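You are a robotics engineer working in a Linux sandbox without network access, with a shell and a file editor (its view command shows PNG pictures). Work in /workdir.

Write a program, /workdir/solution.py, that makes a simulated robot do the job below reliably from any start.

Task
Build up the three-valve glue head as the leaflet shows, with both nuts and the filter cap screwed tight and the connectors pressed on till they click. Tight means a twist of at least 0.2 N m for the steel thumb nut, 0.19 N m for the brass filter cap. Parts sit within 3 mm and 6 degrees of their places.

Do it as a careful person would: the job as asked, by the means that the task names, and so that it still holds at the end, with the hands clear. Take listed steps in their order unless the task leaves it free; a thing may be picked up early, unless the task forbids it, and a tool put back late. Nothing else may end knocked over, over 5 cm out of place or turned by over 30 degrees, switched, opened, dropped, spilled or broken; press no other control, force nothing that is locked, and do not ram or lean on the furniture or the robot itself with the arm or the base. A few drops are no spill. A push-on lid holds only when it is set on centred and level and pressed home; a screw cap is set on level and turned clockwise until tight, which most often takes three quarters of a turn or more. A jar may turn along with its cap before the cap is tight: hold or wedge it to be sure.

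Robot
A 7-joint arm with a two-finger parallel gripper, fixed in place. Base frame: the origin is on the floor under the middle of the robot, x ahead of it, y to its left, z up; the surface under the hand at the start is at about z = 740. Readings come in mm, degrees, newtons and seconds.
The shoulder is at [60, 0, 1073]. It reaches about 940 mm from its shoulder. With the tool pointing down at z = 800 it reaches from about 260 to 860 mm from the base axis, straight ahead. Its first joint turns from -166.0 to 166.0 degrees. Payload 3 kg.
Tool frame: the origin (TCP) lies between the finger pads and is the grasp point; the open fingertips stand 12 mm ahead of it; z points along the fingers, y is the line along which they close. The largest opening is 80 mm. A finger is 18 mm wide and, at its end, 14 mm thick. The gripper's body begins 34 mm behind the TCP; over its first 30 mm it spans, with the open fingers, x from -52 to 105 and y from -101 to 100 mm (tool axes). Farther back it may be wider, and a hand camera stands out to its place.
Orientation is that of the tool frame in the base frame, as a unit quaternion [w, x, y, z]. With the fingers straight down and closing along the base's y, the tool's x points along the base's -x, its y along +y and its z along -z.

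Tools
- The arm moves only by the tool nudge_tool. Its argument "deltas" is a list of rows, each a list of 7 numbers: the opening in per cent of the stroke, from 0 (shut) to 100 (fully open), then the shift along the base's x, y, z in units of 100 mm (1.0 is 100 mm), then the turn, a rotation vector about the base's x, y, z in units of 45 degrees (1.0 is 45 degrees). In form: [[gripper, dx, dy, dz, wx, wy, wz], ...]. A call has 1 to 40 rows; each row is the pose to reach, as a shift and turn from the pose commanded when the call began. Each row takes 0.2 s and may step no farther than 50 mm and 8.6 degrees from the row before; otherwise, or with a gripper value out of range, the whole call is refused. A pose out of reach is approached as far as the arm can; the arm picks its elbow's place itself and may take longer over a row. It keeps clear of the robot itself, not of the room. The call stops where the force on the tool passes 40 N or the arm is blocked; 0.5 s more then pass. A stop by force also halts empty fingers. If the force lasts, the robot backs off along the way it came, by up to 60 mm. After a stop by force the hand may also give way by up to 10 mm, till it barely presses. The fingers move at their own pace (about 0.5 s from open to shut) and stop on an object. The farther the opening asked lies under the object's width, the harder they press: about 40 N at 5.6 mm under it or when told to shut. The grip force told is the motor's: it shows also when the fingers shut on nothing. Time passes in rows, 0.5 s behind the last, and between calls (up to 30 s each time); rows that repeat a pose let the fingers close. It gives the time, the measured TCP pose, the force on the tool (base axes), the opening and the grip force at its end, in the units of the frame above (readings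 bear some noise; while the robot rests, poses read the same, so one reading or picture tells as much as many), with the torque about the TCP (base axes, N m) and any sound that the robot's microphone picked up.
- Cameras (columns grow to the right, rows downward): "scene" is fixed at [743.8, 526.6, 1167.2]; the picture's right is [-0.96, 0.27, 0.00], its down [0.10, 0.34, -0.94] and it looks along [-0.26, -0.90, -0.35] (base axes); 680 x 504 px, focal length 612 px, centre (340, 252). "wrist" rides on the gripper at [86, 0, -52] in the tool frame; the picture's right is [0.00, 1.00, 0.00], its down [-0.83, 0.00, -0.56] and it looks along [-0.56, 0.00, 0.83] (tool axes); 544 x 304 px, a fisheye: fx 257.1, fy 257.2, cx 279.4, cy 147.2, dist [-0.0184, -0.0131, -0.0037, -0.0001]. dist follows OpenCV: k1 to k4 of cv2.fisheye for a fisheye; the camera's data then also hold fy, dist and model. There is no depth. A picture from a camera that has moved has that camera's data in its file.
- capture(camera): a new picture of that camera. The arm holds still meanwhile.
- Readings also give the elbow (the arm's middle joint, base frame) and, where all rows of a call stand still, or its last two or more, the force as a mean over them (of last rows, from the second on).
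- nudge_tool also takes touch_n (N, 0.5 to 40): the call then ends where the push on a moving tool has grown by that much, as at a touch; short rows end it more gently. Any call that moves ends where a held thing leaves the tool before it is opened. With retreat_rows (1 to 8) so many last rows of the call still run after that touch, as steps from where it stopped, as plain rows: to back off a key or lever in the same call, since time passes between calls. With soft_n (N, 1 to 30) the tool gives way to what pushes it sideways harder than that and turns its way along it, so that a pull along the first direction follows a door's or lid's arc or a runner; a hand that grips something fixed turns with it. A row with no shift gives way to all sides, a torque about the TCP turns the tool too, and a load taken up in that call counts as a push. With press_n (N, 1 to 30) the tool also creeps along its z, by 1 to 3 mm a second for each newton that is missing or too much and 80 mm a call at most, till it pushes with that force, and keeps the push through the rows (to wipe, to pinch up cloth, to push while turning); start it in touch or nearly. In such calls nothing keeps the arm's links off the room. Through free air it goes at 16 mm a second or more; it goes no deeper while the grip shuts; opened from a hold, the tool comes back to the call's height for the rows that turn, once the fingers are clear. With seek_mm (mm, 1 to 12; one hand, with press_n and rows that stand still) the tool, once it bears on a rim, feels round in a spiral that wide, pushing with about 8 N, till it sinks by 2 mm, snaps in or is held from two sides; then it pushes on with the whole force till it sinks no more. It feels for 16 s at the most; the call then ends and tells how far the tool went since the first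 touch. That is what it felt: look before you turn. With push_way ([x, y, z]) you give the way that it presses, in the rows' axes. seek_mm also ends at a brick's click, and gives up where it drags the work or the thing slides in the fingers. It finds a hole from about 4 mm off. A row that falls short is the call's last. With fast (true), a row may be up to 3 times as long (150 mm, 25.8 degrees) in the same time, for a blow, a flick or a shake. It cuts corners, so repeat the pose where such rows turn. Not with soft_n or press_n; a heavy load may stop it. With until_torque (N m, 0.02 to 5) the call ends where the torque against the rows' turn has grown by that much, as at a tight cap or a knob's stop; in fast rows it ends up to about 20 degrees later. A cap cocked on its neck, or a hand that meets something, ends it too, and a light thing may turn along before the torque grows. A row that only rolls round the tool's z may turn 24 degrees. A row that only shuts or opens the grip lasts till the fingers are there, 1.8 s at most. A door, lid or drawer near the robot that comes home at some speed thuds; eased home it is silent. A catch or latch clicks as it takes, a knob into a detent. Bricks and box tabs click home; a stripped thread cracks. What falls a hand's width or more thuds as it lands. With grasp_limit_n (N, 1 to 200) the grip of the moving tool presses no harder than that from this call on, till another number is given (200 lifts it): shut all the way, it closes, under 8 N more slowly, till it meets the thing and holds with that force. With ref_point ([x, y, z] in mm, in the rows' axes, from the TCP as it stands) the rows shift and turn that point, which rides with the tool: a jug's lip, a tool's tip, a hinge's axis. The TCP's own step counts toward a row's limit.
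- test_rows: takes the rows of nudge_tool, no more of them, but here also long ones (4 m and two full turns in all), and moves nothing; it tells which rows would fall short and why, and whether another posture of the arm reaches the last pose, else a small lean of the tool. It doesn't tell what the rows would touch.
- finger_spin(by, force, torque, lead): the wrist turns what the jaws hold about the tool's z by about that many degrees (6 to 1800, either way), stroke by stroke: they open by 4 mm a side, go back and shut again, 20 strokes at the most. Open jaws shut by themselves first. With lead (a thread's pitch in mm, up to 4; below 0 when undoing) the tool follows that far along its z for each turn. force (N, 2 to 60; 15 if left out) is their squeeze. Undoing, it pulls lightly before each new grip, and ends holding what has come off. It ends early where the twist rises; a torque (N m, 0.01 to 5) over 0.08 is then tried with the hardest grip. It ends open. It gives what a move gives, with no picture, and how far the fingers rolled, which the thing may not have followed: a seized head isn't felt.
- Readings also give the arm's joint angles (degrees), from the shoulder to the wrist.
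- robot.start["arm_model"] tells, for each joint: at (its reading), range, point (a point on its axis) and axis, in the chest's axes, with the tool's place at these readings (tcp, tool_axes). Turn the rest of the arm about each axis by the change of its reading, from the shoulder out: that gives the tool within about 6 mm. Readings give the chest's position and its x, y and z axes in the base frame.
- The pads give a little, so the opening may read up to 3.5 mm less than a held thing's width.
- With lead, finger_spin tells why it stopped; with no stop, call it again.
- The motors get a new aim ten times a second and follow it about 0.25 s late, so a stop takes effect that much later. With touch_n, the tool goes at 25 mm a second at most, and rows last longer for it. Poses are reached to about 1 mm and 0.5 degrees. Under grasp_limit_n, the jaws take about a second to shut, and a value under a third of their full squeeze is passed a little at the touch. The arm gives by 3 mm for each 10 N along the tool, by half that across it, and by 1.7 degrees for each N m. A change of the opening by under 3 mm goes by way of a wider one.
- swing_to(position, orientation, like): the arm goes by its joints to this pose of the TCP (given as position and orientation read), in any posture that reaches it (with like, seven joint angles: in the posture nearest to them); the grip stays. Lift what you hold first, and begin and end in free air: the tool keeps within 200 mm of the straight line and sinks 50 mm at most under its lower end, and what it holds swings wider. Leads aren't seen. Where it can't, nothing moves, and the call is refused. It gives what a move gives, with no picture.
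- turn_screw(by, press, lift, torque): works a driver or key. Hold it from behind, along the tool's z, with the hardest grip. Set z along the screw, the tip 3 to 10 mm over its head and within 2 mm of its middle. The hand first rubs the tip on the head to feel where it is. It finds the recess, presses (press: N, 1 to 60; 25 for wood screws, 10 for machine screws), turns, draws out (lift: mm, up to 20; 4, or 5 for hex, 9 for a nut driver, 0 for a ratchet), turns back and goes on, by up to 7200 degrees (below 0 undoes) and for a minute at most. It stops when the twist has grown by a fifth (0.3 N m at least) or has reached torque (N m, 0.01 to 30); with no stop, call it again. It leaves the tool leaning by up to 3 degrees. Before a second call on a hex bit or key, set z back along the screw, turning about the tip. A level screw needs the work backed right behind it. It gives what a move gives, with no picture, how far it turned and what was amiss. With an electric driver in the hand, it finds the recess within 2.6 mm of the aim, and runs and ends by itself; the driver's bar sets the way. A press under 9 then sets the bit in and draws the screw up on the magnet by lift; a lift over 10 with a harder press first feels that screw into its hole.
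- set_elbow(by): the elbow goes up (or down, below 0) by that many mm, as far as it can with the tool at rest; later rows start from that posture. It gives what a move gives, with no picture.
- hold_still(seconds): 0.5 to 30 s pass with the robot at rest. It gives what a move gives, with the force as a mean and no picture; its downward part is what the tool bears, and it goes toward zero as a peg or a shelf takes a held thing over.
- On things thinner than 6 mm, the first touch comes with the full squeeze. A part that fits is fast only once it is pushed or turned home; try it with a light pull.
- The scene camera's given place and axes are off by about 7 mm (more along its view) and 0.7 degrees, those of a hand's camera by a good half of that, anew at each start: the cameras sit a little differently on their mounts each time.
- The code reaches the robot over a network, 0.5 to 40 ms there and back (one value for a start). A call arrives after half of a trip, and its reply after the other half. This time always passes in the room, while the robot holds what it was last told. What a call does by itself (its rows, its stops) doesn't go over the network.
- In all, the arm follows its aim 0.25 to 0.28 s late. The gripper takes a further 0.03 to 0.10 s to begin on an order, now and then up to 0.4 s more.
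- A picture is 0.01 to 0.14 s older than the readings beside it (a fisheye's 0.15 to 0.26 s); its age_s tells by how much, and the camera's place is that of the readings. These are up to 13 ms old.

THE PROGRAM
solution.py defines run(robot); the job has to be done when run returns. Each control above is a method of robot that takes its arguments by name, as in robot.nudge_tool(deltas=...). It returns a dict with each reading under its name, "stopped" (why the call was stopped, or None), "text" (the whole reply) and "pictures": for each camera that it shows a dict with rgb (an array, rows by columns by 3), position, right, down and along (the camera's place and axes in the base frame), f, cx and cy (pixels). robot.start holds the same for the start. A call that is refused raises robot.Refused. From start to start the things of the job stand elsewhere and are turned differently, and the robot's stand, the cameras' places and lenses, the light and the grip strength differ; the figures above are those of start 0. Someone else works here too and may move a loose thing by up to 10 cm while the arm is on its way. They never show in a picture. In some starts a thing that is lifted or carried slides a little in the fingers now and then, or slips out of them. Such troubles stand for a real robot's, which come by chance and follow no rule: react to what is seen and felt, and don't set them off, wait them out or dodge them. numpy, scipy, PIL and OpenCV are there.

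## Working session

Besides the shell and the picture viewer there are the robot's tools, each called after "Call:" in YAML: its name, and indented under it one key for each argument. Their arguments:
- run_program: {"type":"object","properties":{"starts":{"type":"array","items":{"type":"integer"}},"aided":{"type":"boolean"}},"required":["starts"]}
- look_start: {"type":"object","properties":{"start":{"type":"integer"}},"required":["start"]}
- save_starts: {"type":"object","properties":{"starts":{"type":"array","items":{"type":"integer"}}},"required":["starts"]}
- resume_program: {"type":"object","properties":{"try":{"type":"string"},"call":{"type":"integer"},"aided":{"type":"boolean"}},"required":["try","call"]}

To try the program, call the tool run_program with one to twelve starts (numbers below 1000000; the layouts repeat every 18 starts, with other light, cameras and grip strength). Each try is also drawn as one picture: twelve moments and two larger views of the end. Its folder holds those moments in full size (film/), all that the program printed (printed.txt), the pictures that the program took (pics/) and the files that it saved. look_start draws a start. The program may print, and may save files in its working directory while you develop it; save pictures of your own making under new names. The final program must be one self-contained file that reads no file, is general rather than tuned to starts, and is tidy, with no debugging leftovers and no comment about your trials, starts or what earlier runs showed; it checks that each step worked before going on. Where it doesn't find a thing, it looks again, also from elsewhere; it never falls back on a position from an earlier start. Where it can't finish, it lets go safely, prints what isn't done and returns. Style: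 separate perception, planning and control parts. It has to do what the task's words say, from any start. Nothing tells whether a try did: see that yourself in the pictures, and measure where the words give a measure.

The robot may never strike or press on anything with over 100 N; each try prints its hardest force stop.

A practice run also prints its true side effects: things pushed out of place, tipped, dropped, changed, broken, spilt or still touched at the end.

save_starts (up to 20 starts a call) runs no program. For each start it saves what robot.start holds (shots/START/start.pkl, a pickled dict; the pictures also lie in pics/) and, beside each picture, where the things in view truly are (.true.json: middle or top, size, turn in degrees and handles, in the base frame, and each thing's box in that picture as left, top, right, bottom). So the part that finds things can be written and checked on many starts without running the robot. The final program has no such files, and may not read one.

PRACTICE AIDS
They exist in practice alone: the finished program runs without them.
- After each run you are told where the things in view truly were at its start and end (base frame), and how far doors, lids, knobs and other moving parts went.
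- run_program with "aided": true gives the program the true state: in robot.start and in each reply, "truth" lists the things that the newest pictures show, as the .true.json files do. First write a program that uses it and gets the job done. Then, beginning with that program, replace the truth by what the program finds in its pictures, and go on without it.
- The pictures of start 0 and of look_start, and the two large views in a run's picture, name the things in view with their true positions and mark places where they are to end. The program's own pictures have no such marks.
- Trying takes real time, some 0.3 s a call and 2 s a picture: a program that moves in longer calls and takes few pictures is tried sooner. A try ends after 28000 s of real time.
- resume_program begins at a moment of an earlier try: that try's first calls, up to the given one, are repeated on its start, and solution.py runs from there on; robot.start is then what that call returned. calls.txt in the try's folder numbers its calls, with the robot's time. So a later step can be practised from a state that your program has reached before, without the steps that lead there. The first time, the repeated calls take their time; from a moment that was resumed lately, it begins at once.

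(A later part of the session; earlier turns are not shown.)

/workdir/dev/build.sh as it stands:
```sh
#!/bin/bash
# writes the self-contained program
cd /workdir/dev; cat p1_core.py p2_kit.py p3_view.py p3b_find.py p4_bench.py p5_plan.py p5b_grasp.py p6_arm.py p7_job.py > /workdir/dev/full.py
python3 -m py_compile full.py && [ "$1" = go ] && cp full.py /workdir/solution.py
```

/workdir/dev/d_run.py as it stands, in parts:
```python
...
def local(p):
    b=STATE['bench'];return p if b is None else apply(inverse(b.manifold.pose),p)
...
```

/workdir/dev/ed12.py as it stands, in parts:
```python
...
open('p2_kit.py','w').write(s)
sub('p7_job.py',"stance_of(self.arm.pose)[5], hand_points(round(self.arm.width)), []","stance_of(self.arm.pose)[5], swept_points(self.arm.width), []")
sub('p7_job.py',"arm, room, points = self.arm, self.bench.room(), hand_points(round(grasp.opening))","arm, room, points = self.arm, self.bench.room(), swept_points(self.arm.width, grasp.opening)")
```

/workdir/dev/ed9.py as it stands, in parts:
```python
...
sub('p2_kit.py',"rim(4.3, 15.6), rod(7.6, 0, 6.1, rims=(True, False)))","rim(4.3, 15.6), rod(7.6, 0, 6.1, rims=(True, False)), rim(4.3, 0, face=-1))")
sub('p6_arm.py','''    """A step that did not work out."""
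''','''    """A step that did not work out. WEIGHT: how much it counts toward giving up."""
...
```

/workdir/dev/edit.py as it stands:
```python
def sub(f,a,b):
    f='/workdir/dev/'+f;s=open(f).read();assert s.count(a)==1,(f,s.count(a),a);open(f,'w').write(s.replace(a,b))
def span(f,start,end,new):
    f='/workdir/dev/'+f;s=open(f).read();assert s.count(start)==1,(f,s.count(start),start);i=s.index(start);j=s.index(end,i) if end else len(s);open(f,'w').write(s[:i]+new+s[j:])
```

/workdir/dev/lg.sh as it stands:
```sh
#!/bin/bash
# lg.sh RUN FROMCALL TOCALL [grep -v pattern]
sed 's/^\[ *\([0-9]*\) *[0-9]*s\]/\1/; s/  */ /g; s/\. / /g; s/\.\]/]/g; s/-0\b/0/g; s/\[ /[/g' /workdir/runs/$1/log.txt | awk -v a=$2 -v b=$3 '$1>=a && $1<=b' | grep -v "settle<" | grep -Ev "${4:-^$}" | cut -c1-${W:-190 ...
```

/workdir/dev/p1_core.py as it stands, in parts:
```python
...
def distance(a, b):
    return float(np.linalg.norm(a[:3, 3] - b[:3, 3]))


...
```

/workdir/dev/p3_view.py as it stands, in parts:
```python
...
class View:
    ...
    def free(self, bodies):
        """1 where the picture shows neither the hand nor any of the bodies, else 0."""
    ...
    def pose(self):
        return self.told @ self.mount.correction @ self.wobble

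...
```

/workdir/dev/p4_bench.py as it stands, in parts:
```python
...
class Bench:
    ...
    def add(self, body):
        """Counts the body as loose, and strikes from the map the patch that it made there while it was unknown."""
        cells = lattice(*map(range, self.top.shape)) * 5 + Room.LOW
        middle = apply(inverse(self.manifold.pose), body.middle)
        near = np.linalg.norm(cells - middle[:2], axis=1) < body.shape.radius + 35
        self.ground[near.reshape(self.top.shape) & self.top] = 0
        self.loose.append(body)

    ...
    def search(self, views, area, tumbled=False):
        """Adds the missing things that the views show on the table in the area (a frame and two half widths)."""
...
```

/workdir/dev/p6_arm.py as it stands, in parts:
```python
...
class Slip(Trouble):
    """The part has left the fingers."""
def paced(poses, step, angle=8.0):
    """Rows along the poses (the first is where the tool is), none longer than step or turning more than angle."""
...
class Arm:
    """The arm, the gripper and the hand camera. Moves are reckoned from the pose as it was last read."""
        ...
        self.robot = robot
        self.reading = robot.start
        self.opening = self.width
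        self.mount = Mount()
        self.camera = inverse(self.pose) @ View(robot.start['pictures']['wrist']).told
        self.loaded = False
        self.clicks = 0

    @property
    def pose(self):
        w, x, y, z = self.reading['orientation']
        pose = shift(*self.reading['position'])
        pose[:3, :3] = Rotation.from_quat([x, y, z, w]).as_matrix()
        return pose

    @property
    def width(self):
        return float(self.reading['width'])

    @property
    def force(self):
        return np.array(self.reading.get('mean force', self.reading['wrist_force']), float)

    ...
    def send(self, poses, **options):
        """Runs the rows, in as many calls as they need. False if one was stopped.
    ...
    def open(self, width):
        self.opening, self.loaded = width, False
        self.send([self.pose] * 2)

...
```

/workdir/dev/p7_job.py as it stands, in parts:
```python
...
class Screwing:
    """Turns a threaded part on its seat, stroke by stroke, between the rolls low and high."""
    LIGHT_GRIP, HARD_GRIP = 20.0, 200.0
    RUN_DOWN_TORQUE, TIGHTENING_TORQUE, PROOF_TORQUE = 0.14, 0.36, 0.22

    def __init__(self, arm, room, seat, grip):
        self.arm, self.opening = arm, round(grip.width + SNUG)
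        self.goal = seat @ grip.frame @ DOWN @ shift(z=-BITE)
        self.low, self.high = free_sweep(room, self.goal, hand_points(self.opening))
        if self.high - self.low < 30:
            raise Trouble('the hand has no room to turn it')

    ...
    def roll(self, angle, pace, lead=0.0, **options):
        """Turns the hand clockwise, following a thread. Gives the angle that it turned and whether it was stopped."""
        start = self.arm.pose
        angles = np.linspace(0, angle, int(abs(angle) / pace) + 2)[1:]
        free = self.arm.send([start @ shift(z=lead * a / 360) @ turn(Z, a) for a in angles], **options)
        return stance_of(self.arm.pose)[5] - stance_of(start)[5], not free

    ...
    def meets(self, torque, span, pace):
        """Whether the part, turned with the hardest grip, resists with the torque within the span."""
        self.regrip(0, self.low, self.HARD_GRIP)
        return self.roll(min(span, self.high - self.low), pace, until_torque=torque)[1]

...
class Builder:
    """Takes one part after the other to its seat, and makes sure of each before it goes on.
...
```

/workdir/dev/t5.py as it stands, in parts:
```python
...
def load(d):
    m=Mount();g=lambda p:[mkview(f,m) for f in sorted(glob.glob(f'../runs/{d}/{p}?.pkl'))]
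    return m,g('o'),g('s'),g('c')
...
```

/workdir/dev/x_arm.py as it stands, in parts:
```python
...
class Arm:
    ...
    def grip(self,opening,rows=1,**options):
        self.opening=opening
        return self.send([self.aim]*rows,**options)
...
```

Call:
run_program:
  starts: [75,76,77,78,79,80,81,82]
  aided: true

```text
start 75: the program ran to its end; ended at 1432 s after 953 calls; force stops 0; side effects: none; picture: runs/037_start75/film.png
truly, at the start (base frame, mm): small blue seal middle [236.0, 649.0, 744.0], turned 38.0 degrees; plunger needle middle [306.0, 813.0, 769.0], turned -62.0 degrees; core tube middle [408.0, 812.0, 766.0], turned -66.0 degrees; black valve coil middle [591.0, 173.0, 757.0], turned -130.0 degrees; small blue seal middle [180.0, 762.0, 744.0], turned -70.0 degrees; plunger needle middle [327.0, 773.0, 769.0], turned -62.0 degrees; core tube middle [508.0, 748.0, 766.0], turned -157.0 degrees; black valve coil middle [843.0, 404.0, 757.0], turned -110.0 degrees; small blue seal middle [41.0, 706.0, 744.0], turned 78.0 degrees; plunger needle middle [348.0, 733.0, 769.0], turned -62.0 degrees; core tube middle [520.0, 572.0, 766.0], turned 172.0 degrees; black valve coil middle [768.0, 275.0, 757.0], turned 141.0 degrees; red clamp bar middle [545.0, 622.0, 745.0], turned -44.0 degrees; short filter screen middle [267.0, 685.0, 763.0], turned 150.0 degrees; grey connector middle [289.0, 517.0, 752.0], turned -108.0 degrees; grey connector middle [457.0, 410.0, 752.0], turned -9.0 degrees
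truly, at the end (base frame, mm): black valve coil middle [355.0, 603.0, 827.0], turned -45.0 degrees; black valve coil middle [447.0, 512.0, 827.0], turned -45.0 degrees; small blue seal middle [363.0, 613.0, 800.0], turned 58.0 degrees; core tube middle [363.0, 613.0, 829.0], turned -172.0 degrees; black valve coil middle [401.0, 558.0, 827.0], turned -44.0 degrees; red clamp bar middle [409.0, 568.0, 849.0], turned -45.0 degrees; grey connector middle [430.0, 496.0, 832.0], turned -44.0 degrees; grey connector middle [339.0, 587.0, 832.0], turned -45.0 degrees; grey connector middle [385.0, 541.0, 832.0], turned -44.0 degrees; steel thumb nut middle [386.0, 590.0, 861.0], turned -114.0 degrees; steel thumb nut middle [432.0, 544.0, 861.0], turned 64.0 degrees; brass filter cap middle [502.0, 474.0, 817.0], turned 75.0 degrees; leaflet middle [677.0, 780.0, 873.0], turned -43.0 degrees; needle holder middle [327.0, 773.0, 754.0], turned -62.0 degrees
valve coil 3: it has slid in the fingers
The glue head is built up.

start 76: the program ran to its end; ended at 1236 s after 866 calls; force stops 0; side effects: none; picture: runs/037_start76/film.png
truly, at the start (base frame, mm): plunger needle middle [706.0, 356.0, 769.0], turned -91.0 degrees; core tube middle [588.0, 464.0, 766.0], turned 175.0 degrees; black valve coil middle [557.0, -370.0, 757.0], turned -42.0 degrees; small blue seal middle [400.0, 224.0, 744.0], turned 98.0 degrees; plunger needle middle [706.0, 311.0, 769.0], turned -91.0 degrees; core tube middle [510.0, 173.0, 766.0], turned -68.0 degrees; black valve coil middle [573.0, -202.0, 757.0], turned 91.0 degrees; small blue seal middle [633.0, 275.0, 744.0], turned 116.0 degrees; plunger needle middle [705.0, 266.0, 769.0], turned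 -91.0 degrees; core tube middle [449.0, 412.0, 766.0], turned -62.0 degrees; black valve coil middle [419.0, 0.0, 757.0], turned -81.0 degrees; red clamp bar middle [721.0, 93.0, 745.0], turned -119.0 degrees; short filter screen middle [618.0, -110.0, 763.0], turned -167.0 degrees; grey connector middle [751.0, -161.0, 752.0], turned -145.0 degrees; grey connector middle [788.0, -319.0, 752.0], turned 89.0 degrees; steel thumb nut middle [518.0, 12.0, 747.0], turned -127.0 degrees
truly, at the end (base frame, mm): black valve coil middle [577.0, 47.0, 827.0], turned -90.0 degrees; small blue seal middle [590.0, 178.0, 800.0], turned 98.0 degrees; black valve coil middle [577.0, 111.0, 827.0], turned -90.0 degrees; core tube middle [589.0, 177.0, 829.0], turned -92.0 degrees; black valve coil middle [576.0, 177.0, 827.0], turned -90.0 degrees; red clamp bar middle [590.0, 113.0, 849.0], turned -90.0 degrees; grey connector middle [554.0, 111.0, 832.0], turned -90.0 degrees; grey connector middle [553.0, 177.0, 832.0], turned -90.0 degrees; grey connector middle [554.0, 47.0, 832.0], turned -89.0 degrees; steel thumb nut middle [590.0, 79.0, 861.0], turned -31.0 degrees; steel thumb nut middle [590.0, 144.0, 861.0], turned -168.0 degrees; brass filter cap middle [590.0, -20.0, 817.0], turned -79.0 degrees; leaflet middle [918.0, 95.0, 873.0], turned -93.0 degrees; needle holder middle [706.0, 311.0, 754.0], turned -91.0 degrees
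The glue head is built up.

start 77: the program ran to its end; ended at 1156 s after 817 calls; force stops 0; side effects: none; picture: runs/037_start77/film.png
truly, at the start (base frame, mm): small blue seal middle [716.0, 348.0, 744.0], turned -144.0 degrees; plunger needle middle [551.0, 320.0, 769.0], turned -127.0 degrees; core tube middle [490.0, 155.0, 766.0], turned -81.0 degrees; black valve coil middle [674.0, -131.0, 757.0], turned -28.0 degrees; small blue seal middle [491.0, -12.0, 744.0], turned 91.0 degrees; plunger needle middle [523.0, 285.0, 769.0], turned -127.0 degrees; core tube middle [723.0, 476.0, 766.0], turned -41.0 degrees; black valve coil middle [547.0, -196.0, 757.0], turned -31.0 degrees; small blue seal middle [727.0, -31.0, 744.0], turned 149.0 degrees; plunger needle middle [496.0, 249.0, 769.0], turned -127.0 degrees; core tube middle [512.0, 455.0, 766.0], turned -160.0 degrees; black valve coil middle [462.0, -101.0, 757.0], turned -85.0 degrees; red clamp bar middle [704.0, 208.0, 745.0], turned -34.0 degrees; short filter screen middle [758.0, -227.0, 763.0], turned 179.0 degrees; grey connector middle [676.0, -48.0, 752.0], turned -166.0 degrees; grey connector middle [429.0, 56.0, 752.0], turned 85.0 degrees
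truly, at the end (base frame, mm): small blue seal middle [590.0, 177.0, 800.0], turned -139.0 degrees; black valve coil middle [577.0, 112.0, 827.0], turned -90.0 degrees; core tube middle [590.0, 47.0, 829.0], turned -45.0 degrees; black valve coil middle [577.0, 47.0, 827.0], turned -90.0 degrees; black valve coil middle [577.0, 177.0, 827.0], turned -90.0 degrees; red clamp bar middle [591.0, 112.0, 849.0], turned -90.0 degrees; grey connector middle [554.0, 177.0, 832.0], turned -90.0 degrees; grey connector middle [554.0, 112.0, 832.0], turned -90.0 degrees; grey connector middle [554.0, 46.0, 832.0], turned -90.0 degrees; steel thumb nut middle [590.0, 80.0, 861.0], turned 155.0 degrees; steel thumb nut middle [590.0, 145.0, 861.0], turned 30.0 degrees; brass filter cap middle [590.0, -20.0, 817.0], turned 103.0 degrees; needle holder middle [523.0, 285.0, 754.0], turned -127.0 degrees; leaflet middle [908.0, 198.0, 873.0], turned -89.0 degrees
The glue head is built up.

start 78: the program ran to its end; ended at 1210 s after 851 calls; force stops 0; side effects: none; picture: runs/037_start78/film.png
truly, at the start (base frame, mm): small blue seal middle [477.0, 323.0, 744.0], turned -19.0 degrees; plunger needle middle [737.0, 390.0, 769.0], turned -99.0 degrees; core tube middle [424.0, 55.0, 766.0], turned 25.0 degrees; black valve coil middle [467.0, -380.0, 757.0], turned 128.0 degrees; small blue seal middle [439.0, 135.0, 744.0], turned -52.0 degrees; plunger needle middle [729.0, 345.0, 769.0], turned -99.0 degrees; core tube middle [642.0, 250.0, 766.0], turned 162.0 degrees; black valve coil middle [693.0, -237.0, 757.0], turned 0.0 degrees; small blue seal middle [595.0, 357.0, 744.0], turned -38.0 degrees; plunger needle middle [722.0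, 301.0, 769.0], turned -99.0 degrees; core tube middle [792.0, 299.0, 766.0], turned -110.0 degrees; black valve coil middle [553.0, -124.0, 757.0], turned -85.0 degrees; red clamp bar middle [742.0, 135.0, 745.0], turned -86.0 degrees; short filter screen middle [490.0, 97.0, 763.0], turned -155.0 degrees; grey connector middle [708.0, -39.0, 752.0], turned 104.0 degrees; grey connector middle [464.0, -150.0, 752.0], turned -51.0 degrees
truly, at the end (base frame, mm): black valve coil middle [576.0, 113.0, 827.0], turned -90.0 degrees; black valve coil middle [576.0, 47.0, 827.0], turned -90.0 degrees; small blue seal middle [590.0, 177.0, 800.0], turned -13.0 degrees; black valve coil middle [576.0, 177.0, 827.0], turned -90.0 degrees; red clamp bar middle [589.0, 111.0, 849.0], turned -90.0 degrees; grey connector middle [553.0, 47.0, 832.0], turned -90.0 degrees; grey connector middle [553.0, 176.0, 832.0], turned -90.0 degrees; grey connector middle [553.0, 114.0, 832.0], turned -91.0 degrees; steel thumb nut middle [590.0, 80.0, 861.0], turned -14.0 degrees; steel thumb nut middle [590.0, 145.0, 861.0], turned -94.0 degrees; brass filter cap middle [590.0, -20.0, 817.0], turned -76.0 degrees; leaflet middle [917.0, -13.0, 873.0], turned -86.0 degrees
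valve coil 1: it has slid in the fingers
The glue head is built up.

start 79: the program ran to its end; ended at 1160 s after 800 calls; force stops 0; side effects: none; picture: runs/037_start79/film.png
truly, at the start (base frame, mm): small blue seal middle [503.0, 70.0, 744.0], turned 107.0 degrees; plunger needle middle [563.0, 399.0, 769.0], turned -67.0 degrees; core tube middle [765.0, 407.0, 766.0], turned -110.0 degrees; black valve coil middle [470.0, -89.0, 757.0], turned -121.0 degrees; small blue seal middle [704.0, 111.0, 744.0], turned -47.0 degrees; plunger needle middle [580.0, 357.0, 769.0], turned -67.0 degrees; core tube middle [417.0, 107.0, 766.0], turned -2.0 degrees; black valve coil middle [605.0, -371.0, 757.0], turned -57.0 degrees; small blue seal middle [488.0, 265.0, 744.0], turned 15.0 degrees; plunger needle middle [598.0, 316.0, 769.0], turned -67.0 degrees; core tube middle [605.0, 496.0, 766.0], turned 147.0 degrees; black valve coil middle [723.0, -25.0, 757.0], turned 162.0 degrees; red clamp bar middle [449.0, 5.0, 745.0], turned -10.0 degrees; short filter screen middle [653.0, 133.0, 763.0], turned -171.0 degrees; grey connector middle [644.0, -115.0, 752.0], turned -91.0 degrees; grey connector middle [679.0, -256.0, 752.0], turned 133.0 degrees
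truly, at the end (base frame, mm): black valve coil middle [576.0, 177.0, 827.0], turned -90.0 degrees; black valve coil middle [578.0, 47.0, 827.0], turned -90.0 degrees; small blue seal middle [591.0, 177.0, 800.0], turned 16.0 degrees; core tube middle [590.0, 177.0, 829.0], turned 122.0 degrees; black valve coil middle [577.0, 111.0, 827.0], turned -90.0 degrees; red clamp bar middle [590.0, 112.0, 849.0], turned 90.0 degrees; grey connector middle [553.0, 177.0, 832.0], turned -90.0 degrees; grey connector middle [554.0, 111.0, 832.0], turned -90.0 degrees; grey connector middle [555.0, 47.0, 832.0], turned -91.0 degrees; steel thumb nut middle [590.0, 80.0, 861.0], turned 55.0 degrees; steel thumb nut middle [590.0, 145.0, 861.0], turned 76.0 degrees; brass filter cap middle [590.0, -20.0, 817.0], turned 59.0 degrees; leaflet middle [875.0, 73.0, 873.0], turned -90.0 degrees
The glue head is built up.

start 80: the program ran to its end; ended at 1335 s after 923 calls; force stops 0; side effects: none; picture: runs/037_start80/film.png
truly, at the start (base frame, mm): small blue seal middle [517.0, -94.0, 744.0], turned -5.0 degrees; plunger needle middle [644.0, 253.0, 769.0], turned -101.0 degrees; core tube middle [879.0, 229.0, 766.0], turned -170.0 degrees; black valve coil middle [488.0, -254.0, 757.0], turned 62.0 degrees; small blue seal middle [556.0, 156.0, 744.0], turned 113.0 degrees; plunger needle middle [635.0, 208.0, 769.0], turned -101.0 degrees; core tube middle [762.0, -10.0, 766.0], turned 33.0 degrees; black valve coil middle [774.0, -326.0, 757.0], turned -76.0 degrees; small blue seal middle [441.0, 236.0, 744.0], turned 116.0 degrees; plunger needle middle [627.0, 164.0, 769.0], turned -101.0 degrees; core tube middle [356.0, 47.0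, 766.0], turned -2.0 degrees; black valve coil middle [573.0, -385.0, 757.0], turned 144.0 degrees; red clamp bar middle [722.0, 113.0, 745.0], turned -92.0 degrees; short filter screen middle [561.0, -280.0, 763.0], turned 25.0 degrees; grey connector middle [638.0, -416.0, 752.0], turned -63.0 degrees; grey connector middle [827.0, -390.0, 752.0], turned -92.0 degrees
truly, at the end (base frame, mm): black valve coil middle [576.0, -38.0, 827.0], turned -90.0 degrees; core tube middle [590.0, 27.0, 829.0], turned 39.0 degrees; black valve coil middle [577.0, -103.0, 827.0], turned -90.0 degrees; small blue seal middle [590.0, 27.0, 800.0], turned 106.0 degrees; black valve coil middle [577.0, 27.0, 827.0], turned -90.0 degrees; red clamp bar middle [590.0, -37.0, 849.0], turned -90.0 degrees; grey connector middle [554.0, 26.0, 832.0], turned -90.0 degrees; grey connector middle [554.0, -103.0, 832.0], turned -90.0 degrees; grey connector middle [553.0, -38.0, 832.0], turned -90.0 degrees; steel thumb nut middle [590.0, -5.0, 861.0], turned -8.0 degrees; steel thumb nut middle [590.0, -70.0, 861.0], turned -112.0 degrees; brass filter cap middle [590.0, -170.0, 817.0], turned -26.0 degrees; leaflet middle [912.0, -25.0, 873.0], turned -90.0 degrees
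valve coil 1: it has slid in the fingers
valve coil 1: it is not to be seen where it was
The glue head is built up.

start 81: the program ran to its end; ended at 1398 s after 1000 calls; force stops 1, the hardest at 40 N; side effects: none; picture: runs/037_start81/film.png
truly, at the start (base frame, mm): small blue seal middle [426.0, 292.0, 744.0], turned 148.0 degrees; plunger needle middle [588.0, 329.0, 769.0], turned -82.0 degrees; core tube middle [663.0, 78.0, 766.0], turned -101.0 degrees; black valve coil middle [378.0, -81.0, 757.0], turned -129.0 degrees; small blue seal middle [695.0, 373.0, 744.0], turned -151.0 degrees; plunger needle middle [594.0, 284.0, 769.0], turned -82.0 degrees; core tube middle [485.0, 209.0, 766.0], turned -103.0 degrees; black valve coil middle [475.0, -138.0, 757.0], turned -90.0 degrees; small blue seal middle [445.0, 54.0, 744.0], turned 180.0 degrees; plunger needle middle [601.0, 240.0, 769.0], turned -82.0 degrees; core tube middle [703.0, 294.0, 766.0], turned 77.0 degrees; black valve coil middle [605.0, -230.0, 757.0], turned 69.0 degrees; red clamp bar middle [710.0, -108.0, 745.0], turned 83.0 degrees; short filter screen middle [542.0, -46.0, 763.0], turned 160.0 degrees; grey connector middle [656.0, -95.0, 752.0], turned 90.0 degrees; grey connector middle [417.0, -264.0, 752.0], turned -55.0 degrees
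truly, at the end (base frame, mm): small blue seal middle [590.0, 77.0, 800.0], turned 144.0 degrees; black valve coil middle [577.0, 77.0, 827.0], turned -90.0 degrees; black valve coil middle [577.0, -53.0, 827.0], turned -89.0 degrees; core tube middle [590.0, 77.0, 829.0], turned 62.0 degrees; black valve coil middle [577.0, 12.0, 827.0], turned -90.0 degrees; red clamp bar middle [589.0, 12.0, 849.0], turned 90.0 degrees; grey connector middle [554.0, -53.0, 832.0], turned -90.0 degrees; grey connector middle [554.0, 12.0, 832.0], turned -90.0 degrees; grey connector middle [553.0, 77.0, 832.0], turned -90.0 degrees; steel thumb nut middle [590.0, 45.0, 861.0], turned -34.0 degrees; steel thumb nut middle [590.0, -20.0, 861.0], turned -69.0 degrees; brass filter cap middle [590.0, -120.0, 817.0], turned -115.0 degrees; leaflet middle [874.0, -84.0, 873.0], turned -85.0 degrees
thumb nut 1: the part slipped out of the fingers
thumb nut 2: the part slipped out of the fingers
The glue head is built up.

start 82: the program ran to its end; ended at 1312 s after 874 calls; force stops 0; side effects: none; picture: runs/037_start82/film.png
truly, at the start (base frame, mm): small blue seal middle [466.0, 154.0, 744.0], turned 49.0 degrees; plunger needle middle [696.0, 226.0, 769.0], turned -95.0 degrees; core tube middle [797.0, 316.0, 766.0], turned 46.0 degrees; black valve coil middle [541.0, -225.0, 757.0], turned -18.0 degrees; small blue seal middle [572.0, 297.0, 744.0], turned 174.0 degrees; plunger needle middle [693.0, 181.0, 769.0], turned -95.0 degrees; core tube middle [671.0, 6.0, 766.0], turned -164.0 degrees; black valve coil middle [647.0, -434.0, 757.0], turned 98.0 degrees; small blue seal middle [753.0, 114.0, 744.0], turned -44.0 degrees; plunger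 needle middle [689.0, 136.0, 769.0], turned -95.0 degrees; core tube middle [481.0, 415.0, 766.0], turned -11.0 degrees; black valve coil middle [884.0, -259.0, 757.0], turned -165.0 degrees; red clamp bar middle [713.0, -150.0, 745.0], turned 117.0 degrees; short filter screen middle [517.0, -8.0, 763.0], turned 144.0 degrees; grey connector middle [604.0, -294.0, 752.0], turned 166.0 degrees; grey connector middle [742.0, 7.0, 752.0], turned 158.0 degrees
truly, at the end (base frame, mm): core tube middle [590.0, -54.0, 829.0], turned 31.0 degrees; black valve coil middle [577.0, 12.0, 827.0], turned -89.0 degrees; small blue seal middle [590.0, 76.0, 800.0], turned 169.0 degrees; black valve coil middle [577.0, 77.0, 827.0], turned -91.0 degrees; core tube middle [590.0, 77.0, 829.0], turned -46.0 degrees; black valve coil middle [578.0, -53.0, 827.0], turned -89.0 degrees; red clamp bar middle [590.0, 11.0, 849.0], turned 90.0 degrees; grey connector middle [554.0, 77.0, 832.0], turned -91.0 degrees; grey connector middle [555.0, -54.0, 832.0], turned -90.0 degrees; grey connector middle [554.0, 12.0, 832.0], turned -89.0 degrees; steel thumb nut middle [590.0, -20.0, 861.0], turned 99.0 degrees; steel thumb nut middle [590.0, 45.0, 861.0], turned 113.0 degrees; brass filter cap middle [590.0, -120.0, 817.0], turned 115.0 degrees; leaflet middle [912.0, 10.0, 873.0], turned -90.0 degrees; needle holder middle [692.0, 181.0, 754.0], turned -95.0 degrees
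connector 1: it is not to be seen where it was
filter screen: the fingers met something on their way down
The glue head is built up.
```

```bash
cd /workdir/dev; cat ../solution.py | head -3; for r in 75 76 77 78 79 80 81 82; do echo == $r; grep -E "TROUBLE|RESCUE|SHOVE|EASE|HINDR|UNREACH|CRASH|passed its limit|UNKNOWN" ../runs/037_start$r/log.txt | cut -c1-190; done
```

```text
exec(open('/workdir/dev/d_run.py').read())
== 75
[ 393  895s] TROUBLE coil 2 it has slid in the fingers
== 76
== 77
== 78
[ 267  598s] TROUBLE coil 0 it has slid in the fingers
== 79
== 80
[ 256  604s] TROUBLE coil 0 it has slid in the fingers
[ 280  644s] TROUBLE coil 0 it is not to be seen where it was
== 81
[  47  297s] RESCUE filter
[ 395  833s] TROUBLE nut 0 the part slipped out of the fingers
[ 549 1130s] TROUBLE nut 1 the part slipped out of the fingers
[ 824 1678s]    insert<seat                  n2  p[ 65.1 -31.9  98.5] q3 -32 q7 -203 F[-2. -0.  9.] Tz 0.00 w 21.6 g 21 t 1168 {'press_n': 30, 'seek_mm': 3} the tool went since the first tou
== 82
[ 615 1283s] TROUBLE connector 0 it is not to be seen where it was
[ 705 1554s] TROUBLE filter 0 the fingers met something on their way down
```

```bash
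cd /workdir/dev; W=330 ./lg.sh 037_start81 812 836 "candidates"; echo; W=210 ./lg.sh 037_start82 696 730 "candidates|follow<view|confirm review"
```

```text
812 follow<travel<seat n27 p[68.5 -23.4 149.8] q3 -39 q7 -182 F[0 -1 0] Tz 0.02 w 21.3 g 22 t 1153 
813 follow<travel<seat n4 p[64.4 -31.8 149.6] q3 -39 q7 -196 F[0 0 0] Tz 0.04 w 21.3 g 21 t 1154 
814 follow<travel<seat n4 p[65.9 -31 123.7] q3 -35 q7 -200 F[0 0 -1] Tz 0.01 w 21.3 g 22 t 1156 
815 view v094 seat
815 slide connector None truth-seen [0.7 0 0.4] tilt 0 dyaw -1
815 refit locate_coil<seat coil share 0.89 [0.5 0.5 0.1 0.1 0 0.2] truth-seen [0.1 0.7 0 ] tilt 0 dyaw 0
816 move<insert<seat n5 p[66.1 -30.8 111.9] q3 -34 q7 -201 F[-1 0 -1] Tz 0.01 w 21.3 g 21 t 1158 {'touch_n': 8} 
823 move<insert<seat n6 p[65.1 -31.7 107.6] q3 -33 q7 -201 F[-2 -2 0] Tz 0.00 w 21.3 g 21 t 1165 {'touch_n': 3} stopped in row 4: force changed by as much as was asked
824 insert<seat n2 p[65.1 -31.9 98.5] q3 -32 q7 -203 F[-2 0 9] Tz 0.00 w 21.6 g 21 t 1168 {'press_n': 30, 'seek_mm': 3} the tool went since the first touch: [0.2, 0.0, -6.9] / heard: snap / stopped in row 2: force passed its limit at 40 N (the readings are from after the stop)
825 move<unload<let_go<seat n4 p[65.1 -31.9 98.6] q3 -31 q7 -202 F[1 0 -5] Tz 0.00 w 21.6 g 21 t 1170 
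826 move<unload<let_go<seat n4 p[65.1 -31.9 98.6] q3 -31 q7 -202 F[0 0 -3] Tz 0.02 w 21.6 g 21 t 1171 
827 open<let_go<seat n2 p[65.1 -31.5 99 ] q3 -31 q7 -202 F[0 0 0] Tz 0.03 w 28.6 g 0 t 1172 
828 move<rise<let_go<seat n5 p[64.9 -30.6 149 ] q3 -36 q7 -196 F[0 0 0] Tz 0.01 w 28.6 g 0 t 1173 
829 view v095 inspect<seat
829 refit on_seat<inspect<seat connector share 0.82 [0.1 0 0.6 1 0.2 0.5] truth-seen [0.4 1 0.9] tilt 0 dyaw -1
829 CHECKPOINT filter 0
829 PLAN filter at [-430 -181 23] tilt 0: roll -43 lean 0 cant 0 op 37 c 0 -> roll -43 lean 0 cant 0 op 29 c 0 seat
830 raise_elbow<travel<take n0 p[65 -30.6 148.9] q3 -36 q7 -196 F[0 0 0] Tz 0.01 w 28.6 g 0 t 1174 {'by': 200} out of reach, approached as far as the arm can: row 1
832 follow<travel<take n17 p[-429.8 -185.8 88.1] q3 -27 q7 -58 F[0 1 0] Tz 0.00 w 28.6 g 0 t 1178 
833 follow<travel<take n3 p[-430 -179.4 91.7] q3 -27 q7 -59 F[0 0 0] Tz 0.02 w 28.6 g 0 t 1180 
834 open<take n2 p[-430 -179.4 91.7] q3 -27 q7 -59 F[0 0 0] Tz 0.04 w 36.9 g 0 t 1181 
835 view v096 take
835 confirm take filter [-430 -181 23] True 0.48(0.49) truth-seen [0.3 0.3 0.1] tilt 0 dyaw 0
836 approach<take n6 p[-430 -180.1 45.9] q3 -24 q7 -62 F[0 0 0] Tz 0.00 w 36.9 g 0 t 1184 {'touch_n': 8} 

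696 move<rise<let_go<seat n5 p[64.9 -31.5 149.5] q3 1 q7 -186 F[0 0 0] Tz 0.02 w 29.5 g 0 t 1036 
697 view v077 inspect<seat
697 refit on_seat<inspect<seat connector share 0.91 [0 0.1 1.1 -1.3 0.1 -1 ] truth-seen [0.1 0.6 -1.1] tilt 0 dyaw 0
697 CHECKPOINT filter 0
697 PLAN filter at [20 -73 23] tilt 0: roll 4 lean 11 cant 5 op 31 c 67 -> roll -92 lean 10 cant 0 op 39 c 223 TABLE
699 follow<travel<take n23 p[26.4 -68.1 124.9] q3 -6 q7 -34 F[0 -2 0] Tz 0.00 w 29.5 g 0 t 1058 
700 follow<travel<take n5 p[20.4 -74.4 116.7] q3 -6 q7 -16 F[0 0 0] Tz 0.00 w 29.5 g 0 t 1059 
701 follow<travel<take n4 p[20 -75 90.6] q3 -2 q7 -21 F[0 0 0] Tz 0.01 w 29.5 g 0 t 1061 
702 open<take n2 p[20.2 -74.8 90.7] q3 -2 q7 -21 F[0 0 0] Tz 0.02 w 31.2 g 0 t 1062 
703 view v078 take
703 confirm take filter [19 -73 23] True 0.59(0.66) truth-seen [0.4 -1 0.1] tilt 0 dyaw 0
704 approach<take n6 p[18.8 -72.3 51.3] q3 5 q7 -31 F[0 0 1] Tz 0.02 w 31.2 g 0 t 1065 {'touch_n': 8} stopped in row 6: force changed by as much as was asked
705 unload<approach<take n3 p[19 -72.4 51.4] q3 5 q7 -31 F[0 0 0] Tz 0.00 w 31.2 g 0 t 1066 
705 TROUBLE filter 0 the fingers met something on their way down
706 move<rise<withdraw n11 p[19.7 -73 189.2] q3 -13 q7 -3 F[0 0 -1] Tz 0.02 w 31.2 g 0 t 1069 
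706 CHECKPOINT filter 0
709 view v079 view<circle<examine<look_for<seek
712 view v080 view<circle<examine<look_for<seek
715 view v081 view<circle<examine<look_for<seek
715 PLAN filter at [20 -73 23] tilt 0: roll -15 lean 21 cant 5 op 31 c 82 -> roll -92 lean 20 cant 0 op 39 c 230 TABLE
717 follow<travel<take n21 p[20.4 -74.7 101.6] q3 -6 q7 -81 F[0 0 0] Tz 0.01 w 10.0 g 0 t 1104 
718 follow<travel<take n3 p[19.6 -75.1 97.3] q3 -5 q7 -85 F[0 0 0] Tz 0.01 w 10.0 g 0 t 1105 
719 open<take n2 p[19.7 -75.1 97.3] q3 -5 q7 -85 F[0 0 0] Tz 0.02 w 30.9 g 0 t 1106 
720 view v082 take
720 confirm take filter [19 -73 23] True 0.51(0.64) truth-seen [0 0.9 0.1] tilt 0 dyaw 0
721 approach<take n6 p[20.3 -75.8 52.5] q3 -3 q7 -102 F[0 0 -1] Tz 0.02 w 30.9 g 0 t 1109 {'touch_n': 8} 
722 move<approach<take n3 p[19.9 -74.8 47.7] q3 -3 q7 -104 F[1 0 0] Tz 0.01 w 30.9 g 0 t 1110 {'touch_n': 8} 
723 squeeze<take n2 p[19.9 -74.8 47.8] q3 -3 q7 -104 F[0 0 0] Tz 0.02 w 21.3 g 18 t 1111 {'grasp_limit_n': 20.0} 
724 move<rise<lift n3 p[19.4 -74.3 57.3] q3 -3 q7 -100 F[0 -1 0] Tz 0.01 w 21.3 g 18 t 1112 {'touch_n': 15} 
726 follow<travel<set_down n22 p[241.4 -160.7 79.8] q3 -21 q7 -137 F[0 0 0] Tz 0.01 w 21.3 g 18 t 1118 
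727 approach<set_down n4 p[239.2 -159.3 53.1] q3 -18 q7 -143 F[0 0 0] Tz 0.01 w 21.3 g 18 t 1120 {'touch_n': 8} 
728 move<approach<set_down n3 p[240.4 -159.7 48.5] q3 -18 q7 -144 F[0 0 1] Tz 0.00 w 21.3 g 18 t 1121 {'touch_n': 8} 
729 unload<let_go<set_down n3 p[240.4 -159.7 48.5] q3 -18 q7 -144 F[0 0 0] Tz 0.02 w 21.3 g 18 t 1122 
730 open<let_go<set_down n2 p[240.5 -159.7 48.6] q3 -18 q7 -143 F[0 0 0] Tz 0.00 w 39.3 g 0 t 1123 
```

```bash
cd /workdir/dev; cat > t77.py <<'E'
import re,glob,sys
for log in sorted(glob.glob('/workdir/runs/%s_*/log.txt'%sys.argv[1])):
    out=[];cur=[];g=0
    for l in open(log):
        if 'roll<meets' in l:
            t=re.search(r'Tz (-?[\d.]+)',l)[1];g=re.search(r' g (\d+)',l)[1];u=re.search(r"until_torque': ([\d.]+)",l)[1]
            cur.append('%s%s%s'%(t.lstrip('-')[1:],'*' if 'stopped' in l else '',"p" if u=='0.22' else ''))
        if 'CHECKPOINT' in l or 'END' in l:
            if cur: out.append(' '.join(cur));cur=[]
    print(log.split('/')[-2],'g',g,' | '.join(out))
E
python3 t77.py '03[67]'; W=250 ./lg.sh 037_start81 500 545 "candidates|view|refit" | grep -E "meets|tighten" | head -14
```

```text
036_start67 g 43 .18* .27* | .32* .26* | .25* .16*
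036_start68 g 28 .02 .02 .08 .08*p | .04 .03 .01 .05*p | .15* .13*
036_start69 g 33 .07 .09* .06* | .05* .08* | .23* .18*
036_start70 g 43 .10* .26* | .03* .19* | .24* .21*
036_start71 g 33 .17* .19* | .21* .26* | .24* .14*
036_start72 g 20 .13 .05 .09 .06*p | .13 .17 .19 .10*p | .28* .19*
036_start73 g 24 .16 .03 .01 .09*p | .14 .19 .11 .15*p | .18* .17*
036_start74 g 33 .19* .02* | .17* .07* | .22* .21*
037_start75 g 26 .13* .00* | .20* .05* | .28* .21*
037_start76 g 39 .18* .14* | .21* .22* | .17* .14*
037_start77 g 36 .18* .14* | .21* .01* | .24* .13*
037_start78 g 30 .02 .15* .00 .02*p | .06* .08 .10 .02*p | .22* .06*
037_start79 g 45 .20* .07* | .17* .26* | .31* .17*
037_start80 g 27 .28 .18 .01* .04*p | .30 .04* .21 .12*p | .13* .10*
037_start81 g 21 .19 .17 .21 .03*p | .11 .07 .18 .05*p | .25 .04* .00*
037_start82 g 38 .05* .12* | .17* .17* | .33* .13*
512 unload<regrip<meets<tighten< n3 p[-32.4 0 132 ] q3 -1 q7 -170 F[0 0 0] Tz 0.02 w 33.5 g 0 t 731 
513 open<regrip<meets<tighten<sc n2 p[-32.4 0 131.9] q3 -1 q7 -170 F[0 0 0] Tz 0.02 w 33.5 g 0 t 732 
514 roll<regrip<meets<tighten<sc n1 p[-32.4 0 131.9] q3 -1 q7 -170 F[-1 0 0] Tz 0.06 w 33.5 g 0 t 733 
515 squeeze<regrip<meets<tighten n2 p[-32.5 0 131.8] q3 -1 q7 -171 F[-1 0 2] Tz 0.02 w 25.9 g 21 t 734 {'grasp_limit_n': 200.0} 
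516 roll<meets<tighten<screw<sea n11 p[-32.6 0.2 132 ] q3 -11 q7 -94 F[3 1 0] Tz 0.19 w 26.3 g 21 t 738 {'until_torque': 0.36} 
517 unload<regrip<meets<tighten< n3 p[-32.6 0.2 132 ] q3 -11 q7 -94 F[3 1 0] Tz 0.10 w 26.3 g 21 t 739 
518 open<regrip<meets<tighten<sc n2 p[-32.2 -1.2 132 ] q3 -11 q7 -94 F[1 0 0] Tz 0.01 w 34.0 g 0 t 740 
519 roll<regrip<meets<tighten<sc n4 p[-32.6 -1.4 131.9] q3 -1 q7 -171 F[0 0 0] Tz 0.00 w 34.0 g 0 t 741 
521 squeeze<regrip<meets<tighten n2 p[-32.6 0.4 131.3] q3 -1 q7 -170 F[-2 2 1] Tz 0.01 w 26.2 g 21 t 743 {'grasp_limit_n': 200.0} 
522 roll<meets<tighten<screw<sea n11 p[-32.9 0.4 131.5] q3 -14 q7 -94 F[-2 0 1] Tz 0.17 w 26.0 g 21 t 747 {'until_torque': 0.36} 
523 unload<regrip<meets<tighten< n3 p[-32.9 0.4 131.4] q3 -14 q7 -94 F[-3 -1 1] Tz 0.11 w 26.0 g 21 t 748 
524 open<regrip<meets<tighten<sc n2 p[-32.9 0.4 131.4] q3 -14 q7 -94 F[0 0 0] Tz 0.03 w 33.9 g 0 t 750 
525 roll<regrip<meets<tighten<sc n4 p[-33.5 0.4 131.9] q3 0 q7 -170 F[0 0 0] Tz 0.01 w 33.9 g 0 t 751 
528 squeeze<regrip<meets<tighten n2 p[-32.6 0.5 132.1] q3 0 q7 -170 F[-1 -1 0] Tz 0.07 w 26.4 g 21 t 754 {'grasp_limit_n': 200.0} 
```

```bash
cd /workdir/dev; cat > t78.py <<'E'
import re,glob,sys,numpy as np
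B=[];free=[]
for log in sorted(glob.glob('/workdir/runs/03[1-7]_*/log.txt')):
    L=open(log).read().split('\n');out=[]
    for i,l in enumerate(L):
        if 'follow<travel<take' in l and 'Tz' in l: free.append(float(re.search(r'Tz (-?[\d.]+)',l)[1]))
        if 'roll<meets' in l:
            prev=[x for x in L[i-3:i] if 'Tz' in x][-1];base=float(re.search(r'Tz (-?[\d.]+)',prev)[1]);B.append(base)
            if "0.22}" in l:
                row=re.search(r'stopped in row (\d+)',l)
                out.append('base %.2f row %s end %s'%(base,row and row[1],re.search(r'Tz (-?[\d.]+)',l)[1]));g=re.search(r' g (\d+)',l)[1]
    if out: print(log.split('/')[-2],'g',g,out)
print(np.percentile(B,[0,5,25,50,75,95,100]),'free',np.mean(free),np.std(free))
E
python3 t78.py; grep -m3 "roll<meets" ../runs/037_start81/log.txt | cut -c1-100;  grep "roll<meets" ../runs/037_start81/log.txt | grep stopped | cut -c100-400 | head -3
```

```text
031_start33 g 24 ['base 0.07 row None end 0.11', 'base 0.05 row 2 end -0.14', 'base 0.11 row 9 end -0.11']
031_start35 g 27 ['base -0.03 row 2 end 0.06', 'base -0.07 row 4 end -0.11']
031_start7 g 20 ['base 0.05 row 6 end -0.07', 'base 0.00 row 5 end -0.01']
033_start36 g 21 ['base -0.03 row 6 end -0.05', 'base -0.08 row 7 end 0.06']
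034_start53 g 36 ['base 0.07 row 2 end 0.03']
036_start68 g 28 ['base 0.14 row 2 end 0.08', 'base 0.13 row 2 end 0.05']
036_start72 g 21 ['base -0.05 row 7 end 0.06', 'base -0.07 row 6 end -0.10']
036_start73 g 26 ['base 0.01 row 3 end -0.09', 'base 0.06 row 2 end -0.15']
037_start78 g 30 ['base 0.01 row 2 end 0.02', 'base 0.07 row 2 end 0.02']
037_start80 g 29 ['base -0.06 row 7 end -0.04', 'base 0.03 row 9 end -0.12']
037_start81 g 21 ['base 0.10 row 7 end -0.03', 'base -0.06 row 6 end 0.05']
[-0.14   -0.07   -0.03    0.01    0.05    0.1105  0.22  ] free -0.0001761879337960491 0.020373473142595744
[ 516 1047s]    roll<meets<tighten<screw<sea n11 p[-32.6  -0.2 132. ] q3 -11 q7 -94 F[ 3.  1. -0.] T
[ 522 1069s]    roll<meets<tighten<screw<sea n11 p[-32.9  -0.4 131.5] q3 -14 q7 -94 F[-2. -0.  1.] T
[ 529 1092s]    roll<meets<tighten<screw<sea n11 p[-32.3  -0.2 131.6] q3 -13 q7 -94 F[-1. -1.  0.] T
Tz -0.03 w 25.6 g 21 t 765 {'until_torque': 0.22} stopped in row 7: the torque grew by the amount asked
0.05 w 25.7 g 21 t 1034 {'until_torque': 0.22} stopped in row 6: the torque grew by the amount asked
0.04 w 39.0 g 20 t 1386 {'until_torque': 0.36} stopped in row 3: the torque grew by the amount asked
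```

```bash
cd /workdir/dev; cat > ed13.py <<'E'
from edit import *
sub('p6_arm.py','''    @property
    def joints(self):''','''    @property
    def twist(self):
        """The torque in N m with which a thing in the fingers resists being turned clockwise about the upright."""
        return float(self.reading['torque'][2])

    @property
    def joints(self):''')
sub('p7_job.py',"        return self.roll(min(span, self.high - self.low), pace, until_torque=torque)[1]","        growth = max(0.06, torque - self.arm.twist)\n        return self.roll(min(span, self.high - self.low), pace, until_torque=growth)[1]")
sub('p7_job.py',"0.14, 0.36, 0.22","0.14, 0.36, 0.23")
E
python3 ed13.py; cat d_drop.py drop.json; grep -c torque /dev/null; python3 - <<'E'
import pickle
r=pickle.load(open('/workdir/shots/0/start.pkl','rb')) if __import__('os').path.exists('/workdir/shots/0/start.pkl') else None
print(r and r.keys())
E
```

```text
# practice only: the wrapper opens the fingers over the assembly, to rehearse the recovery
exec(open('/workdir/dev/d_run.py').read())
CFG=json.load(open('/workdir/dev/drop.json'))
DROP={'done':set(),'rng':None,'fails':0}
_follow=Arm.follow
def follow(self,legs):
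    B=STATE.get('builder')
    if B and self.loaded and len(legs)>1 and 'seat' in callers():
        if DROP['rng'] is None:
            DROP['rng']=np.random.default_rng(int(abs(self.robot.start['pictures']['wrist']['rgb'].astype(int).sum()))+CFG['seed'])
            DROP['first']=int(DROP['rng'].choice(CFG['first']));log('DROPS from',DROP['first'])
        rng=DROP['rng'];step=len(B.bench.fitted)
        if step>=DROP['first'] and step not in DROP['done'] and STEPS[step][0]==B.handler.held:
            DROP['done'].add(step)
            if CFG.get('gentle') and rng.random()<CFG['p']:
                H=B.handler;room=B.bench.room();pts=np.vstack([hand_points(round(self.width+12)),apply(inverse(H.hold),SHAPES[H.held].corners)])
                goal=legs[-1][-1];mid=apply(goal@inverse(H.hold),SHAPES[H.held].middle)
                want=apply(B.bench.manifold.pose,(rng.uniform(-85,150),rng.uniform(-20,20),0))
                pose=shift(*(want-mid)*(1,1,0))@goal;cells,hs=room.cloud(pose,pts)
                pose=shift(z=(room.grown(2)[cells]-hs).max()+CFG['gentle'])@pose
                way=route(self.pose,pose,room,pts)
                if way and self.reaches(way) and room.arm_gap(Posture(pose).balls)>20:
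                    _follow(self,way);self.loaded=False;self.open(self.width+12);self.rise(40);self.opening=0;self.send([self.pose]*4)
                    log('DROP',H.held,np.round(local(pose[:3,3])));DROP['fails']=0
                    raise Slip('let go on purpose')
            elif not CFG.get('gentle') and rng.random()<CFG['p']:
                rows=paced(legs[0],15)+paced(legs[1],12)
                L=[local(r[:3,3]) for r in rows]
                near=[k for k,p in enumerate(L) if abs(p[1])<CFG['y'] and -110<p[0]<170 and k>0]
                if near:
                    k=int(rng.choice(near));self.send(rows[:k+1]+[rows[k]]*2)
                    self.loaded=False;self.open(self.width+12);self.opening=0;self.send([self.pose]*4)
                    log('DROP',B.handler.held,np.round(L[k]));DROP['fails']=0
                    raise Slip('let go on purpose')
    return _follow(self,legs)
Arm.follow=follow
_install=Builder.attempt
def attempt(self,kind,index):
    try: return _install(self,kind,index)
    except Trouble as e:
        if 'none is in sight' in str(e) or 'cannot get round' in str(e):
            DROP['fails']+=1
            if DROP['fails']>=CFG['fails']: raise RuntimeError('rehearsal ended')
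        raise
Builder.attempt=attempt
{"seed":1,"first":[0,0,3,6,9,12,13,15],"p":0.7,"y":30,"fails":1,"gentle":4}
0
dict_keys(['stopped', 'text', 't', 'position', 'orientation', 'wrist_force', 'torque', 'width', 'finger_force', 'joint angles', 'elbow', 'chest position', 'chest axes', 'pictures', 'arm_model'])
```

```bash
cd /workdir/dev; cat > d_nat.py <<'E'
# practice only: the wrapper lets parts go early in the carry, on the move, to rehearse the recovery
exec(open('/workdir/dev/d_run.py').read())
CFG=json.load(open('/workdir/dev/nat.json'))
DROP={'done':set(),'rng':None,'fails':0}
_follow=Arm.follow
def follow(self,legs):
    B=STATE.get('builder')
    if B and self.loaded and len(legs)>1:
        if DROP['rng'] is None:
            DROP['rng']=np.random.default_rng(int(abs(self.robot.start['pictures']['wrist']['rgb'].astype(int).sum()))+CFG['seed'])
            DROP['first']=int(DROP['rng'].choice(CFG['first']));log('DROPS from',DROP['first'])
        rng=DROP['rng'];step=len(B.bench.fitted)
        if step>=DROP['first'] and step not in DROP['done']:
            DROP['done'].add(step)
            if rng.random()<CFG['p']:
                rows=[]
                for leg,speed in zip(legs,(15,25,15)):
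                    if len(leg)>2 or distance(*leg)>1: rows+=paced(leg,speed)+[leg[-1]]
                k=int(rng.integers(1,min(len(rows)-1,20)));rows=rows[:k+3]
                deltas=self.rows(self.pose,rows)
                for d in deltas[k:]: d[0]=min(100,(self.width+8)/0.8)
                self.reading=self.robot.nudge_tool(deltas=deltas);self.loaded=False
                self.opening=self.width;self.open(max(self.width,B.handler.grip.width+8));self.opening=0;self.send([self.pose]*4)
                log('DROP',B.handler.held,np.round(local(self.pose[:3,3])));DROP['fails']=0
                raise Slip('let go on purpose')
    return _follow(self,legs)
Arm.follow=follow
_install=Builder.attempt
def attempt(self,kind,index):
    try: return _install(self,kind,index)
    except Trouble as e:
        if 'none is in sight' in str(e) or 'cannot get round' in str(e):
            DROP['fails']+=1
            if DROP['fails']>=CFG['fails']: raise RuntimeError('rehearsal ended')
        raise
Builder.attempt=attempt
E
echo '{"seed":1,"first":[0,0,6,9,12],"p":0.45,"fails":2}' > nat.json; ./build.sh; echo "exec(open('/workdir/dev/d_nat.py').read())" > ../solution.py
```

```text
(no output)
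```

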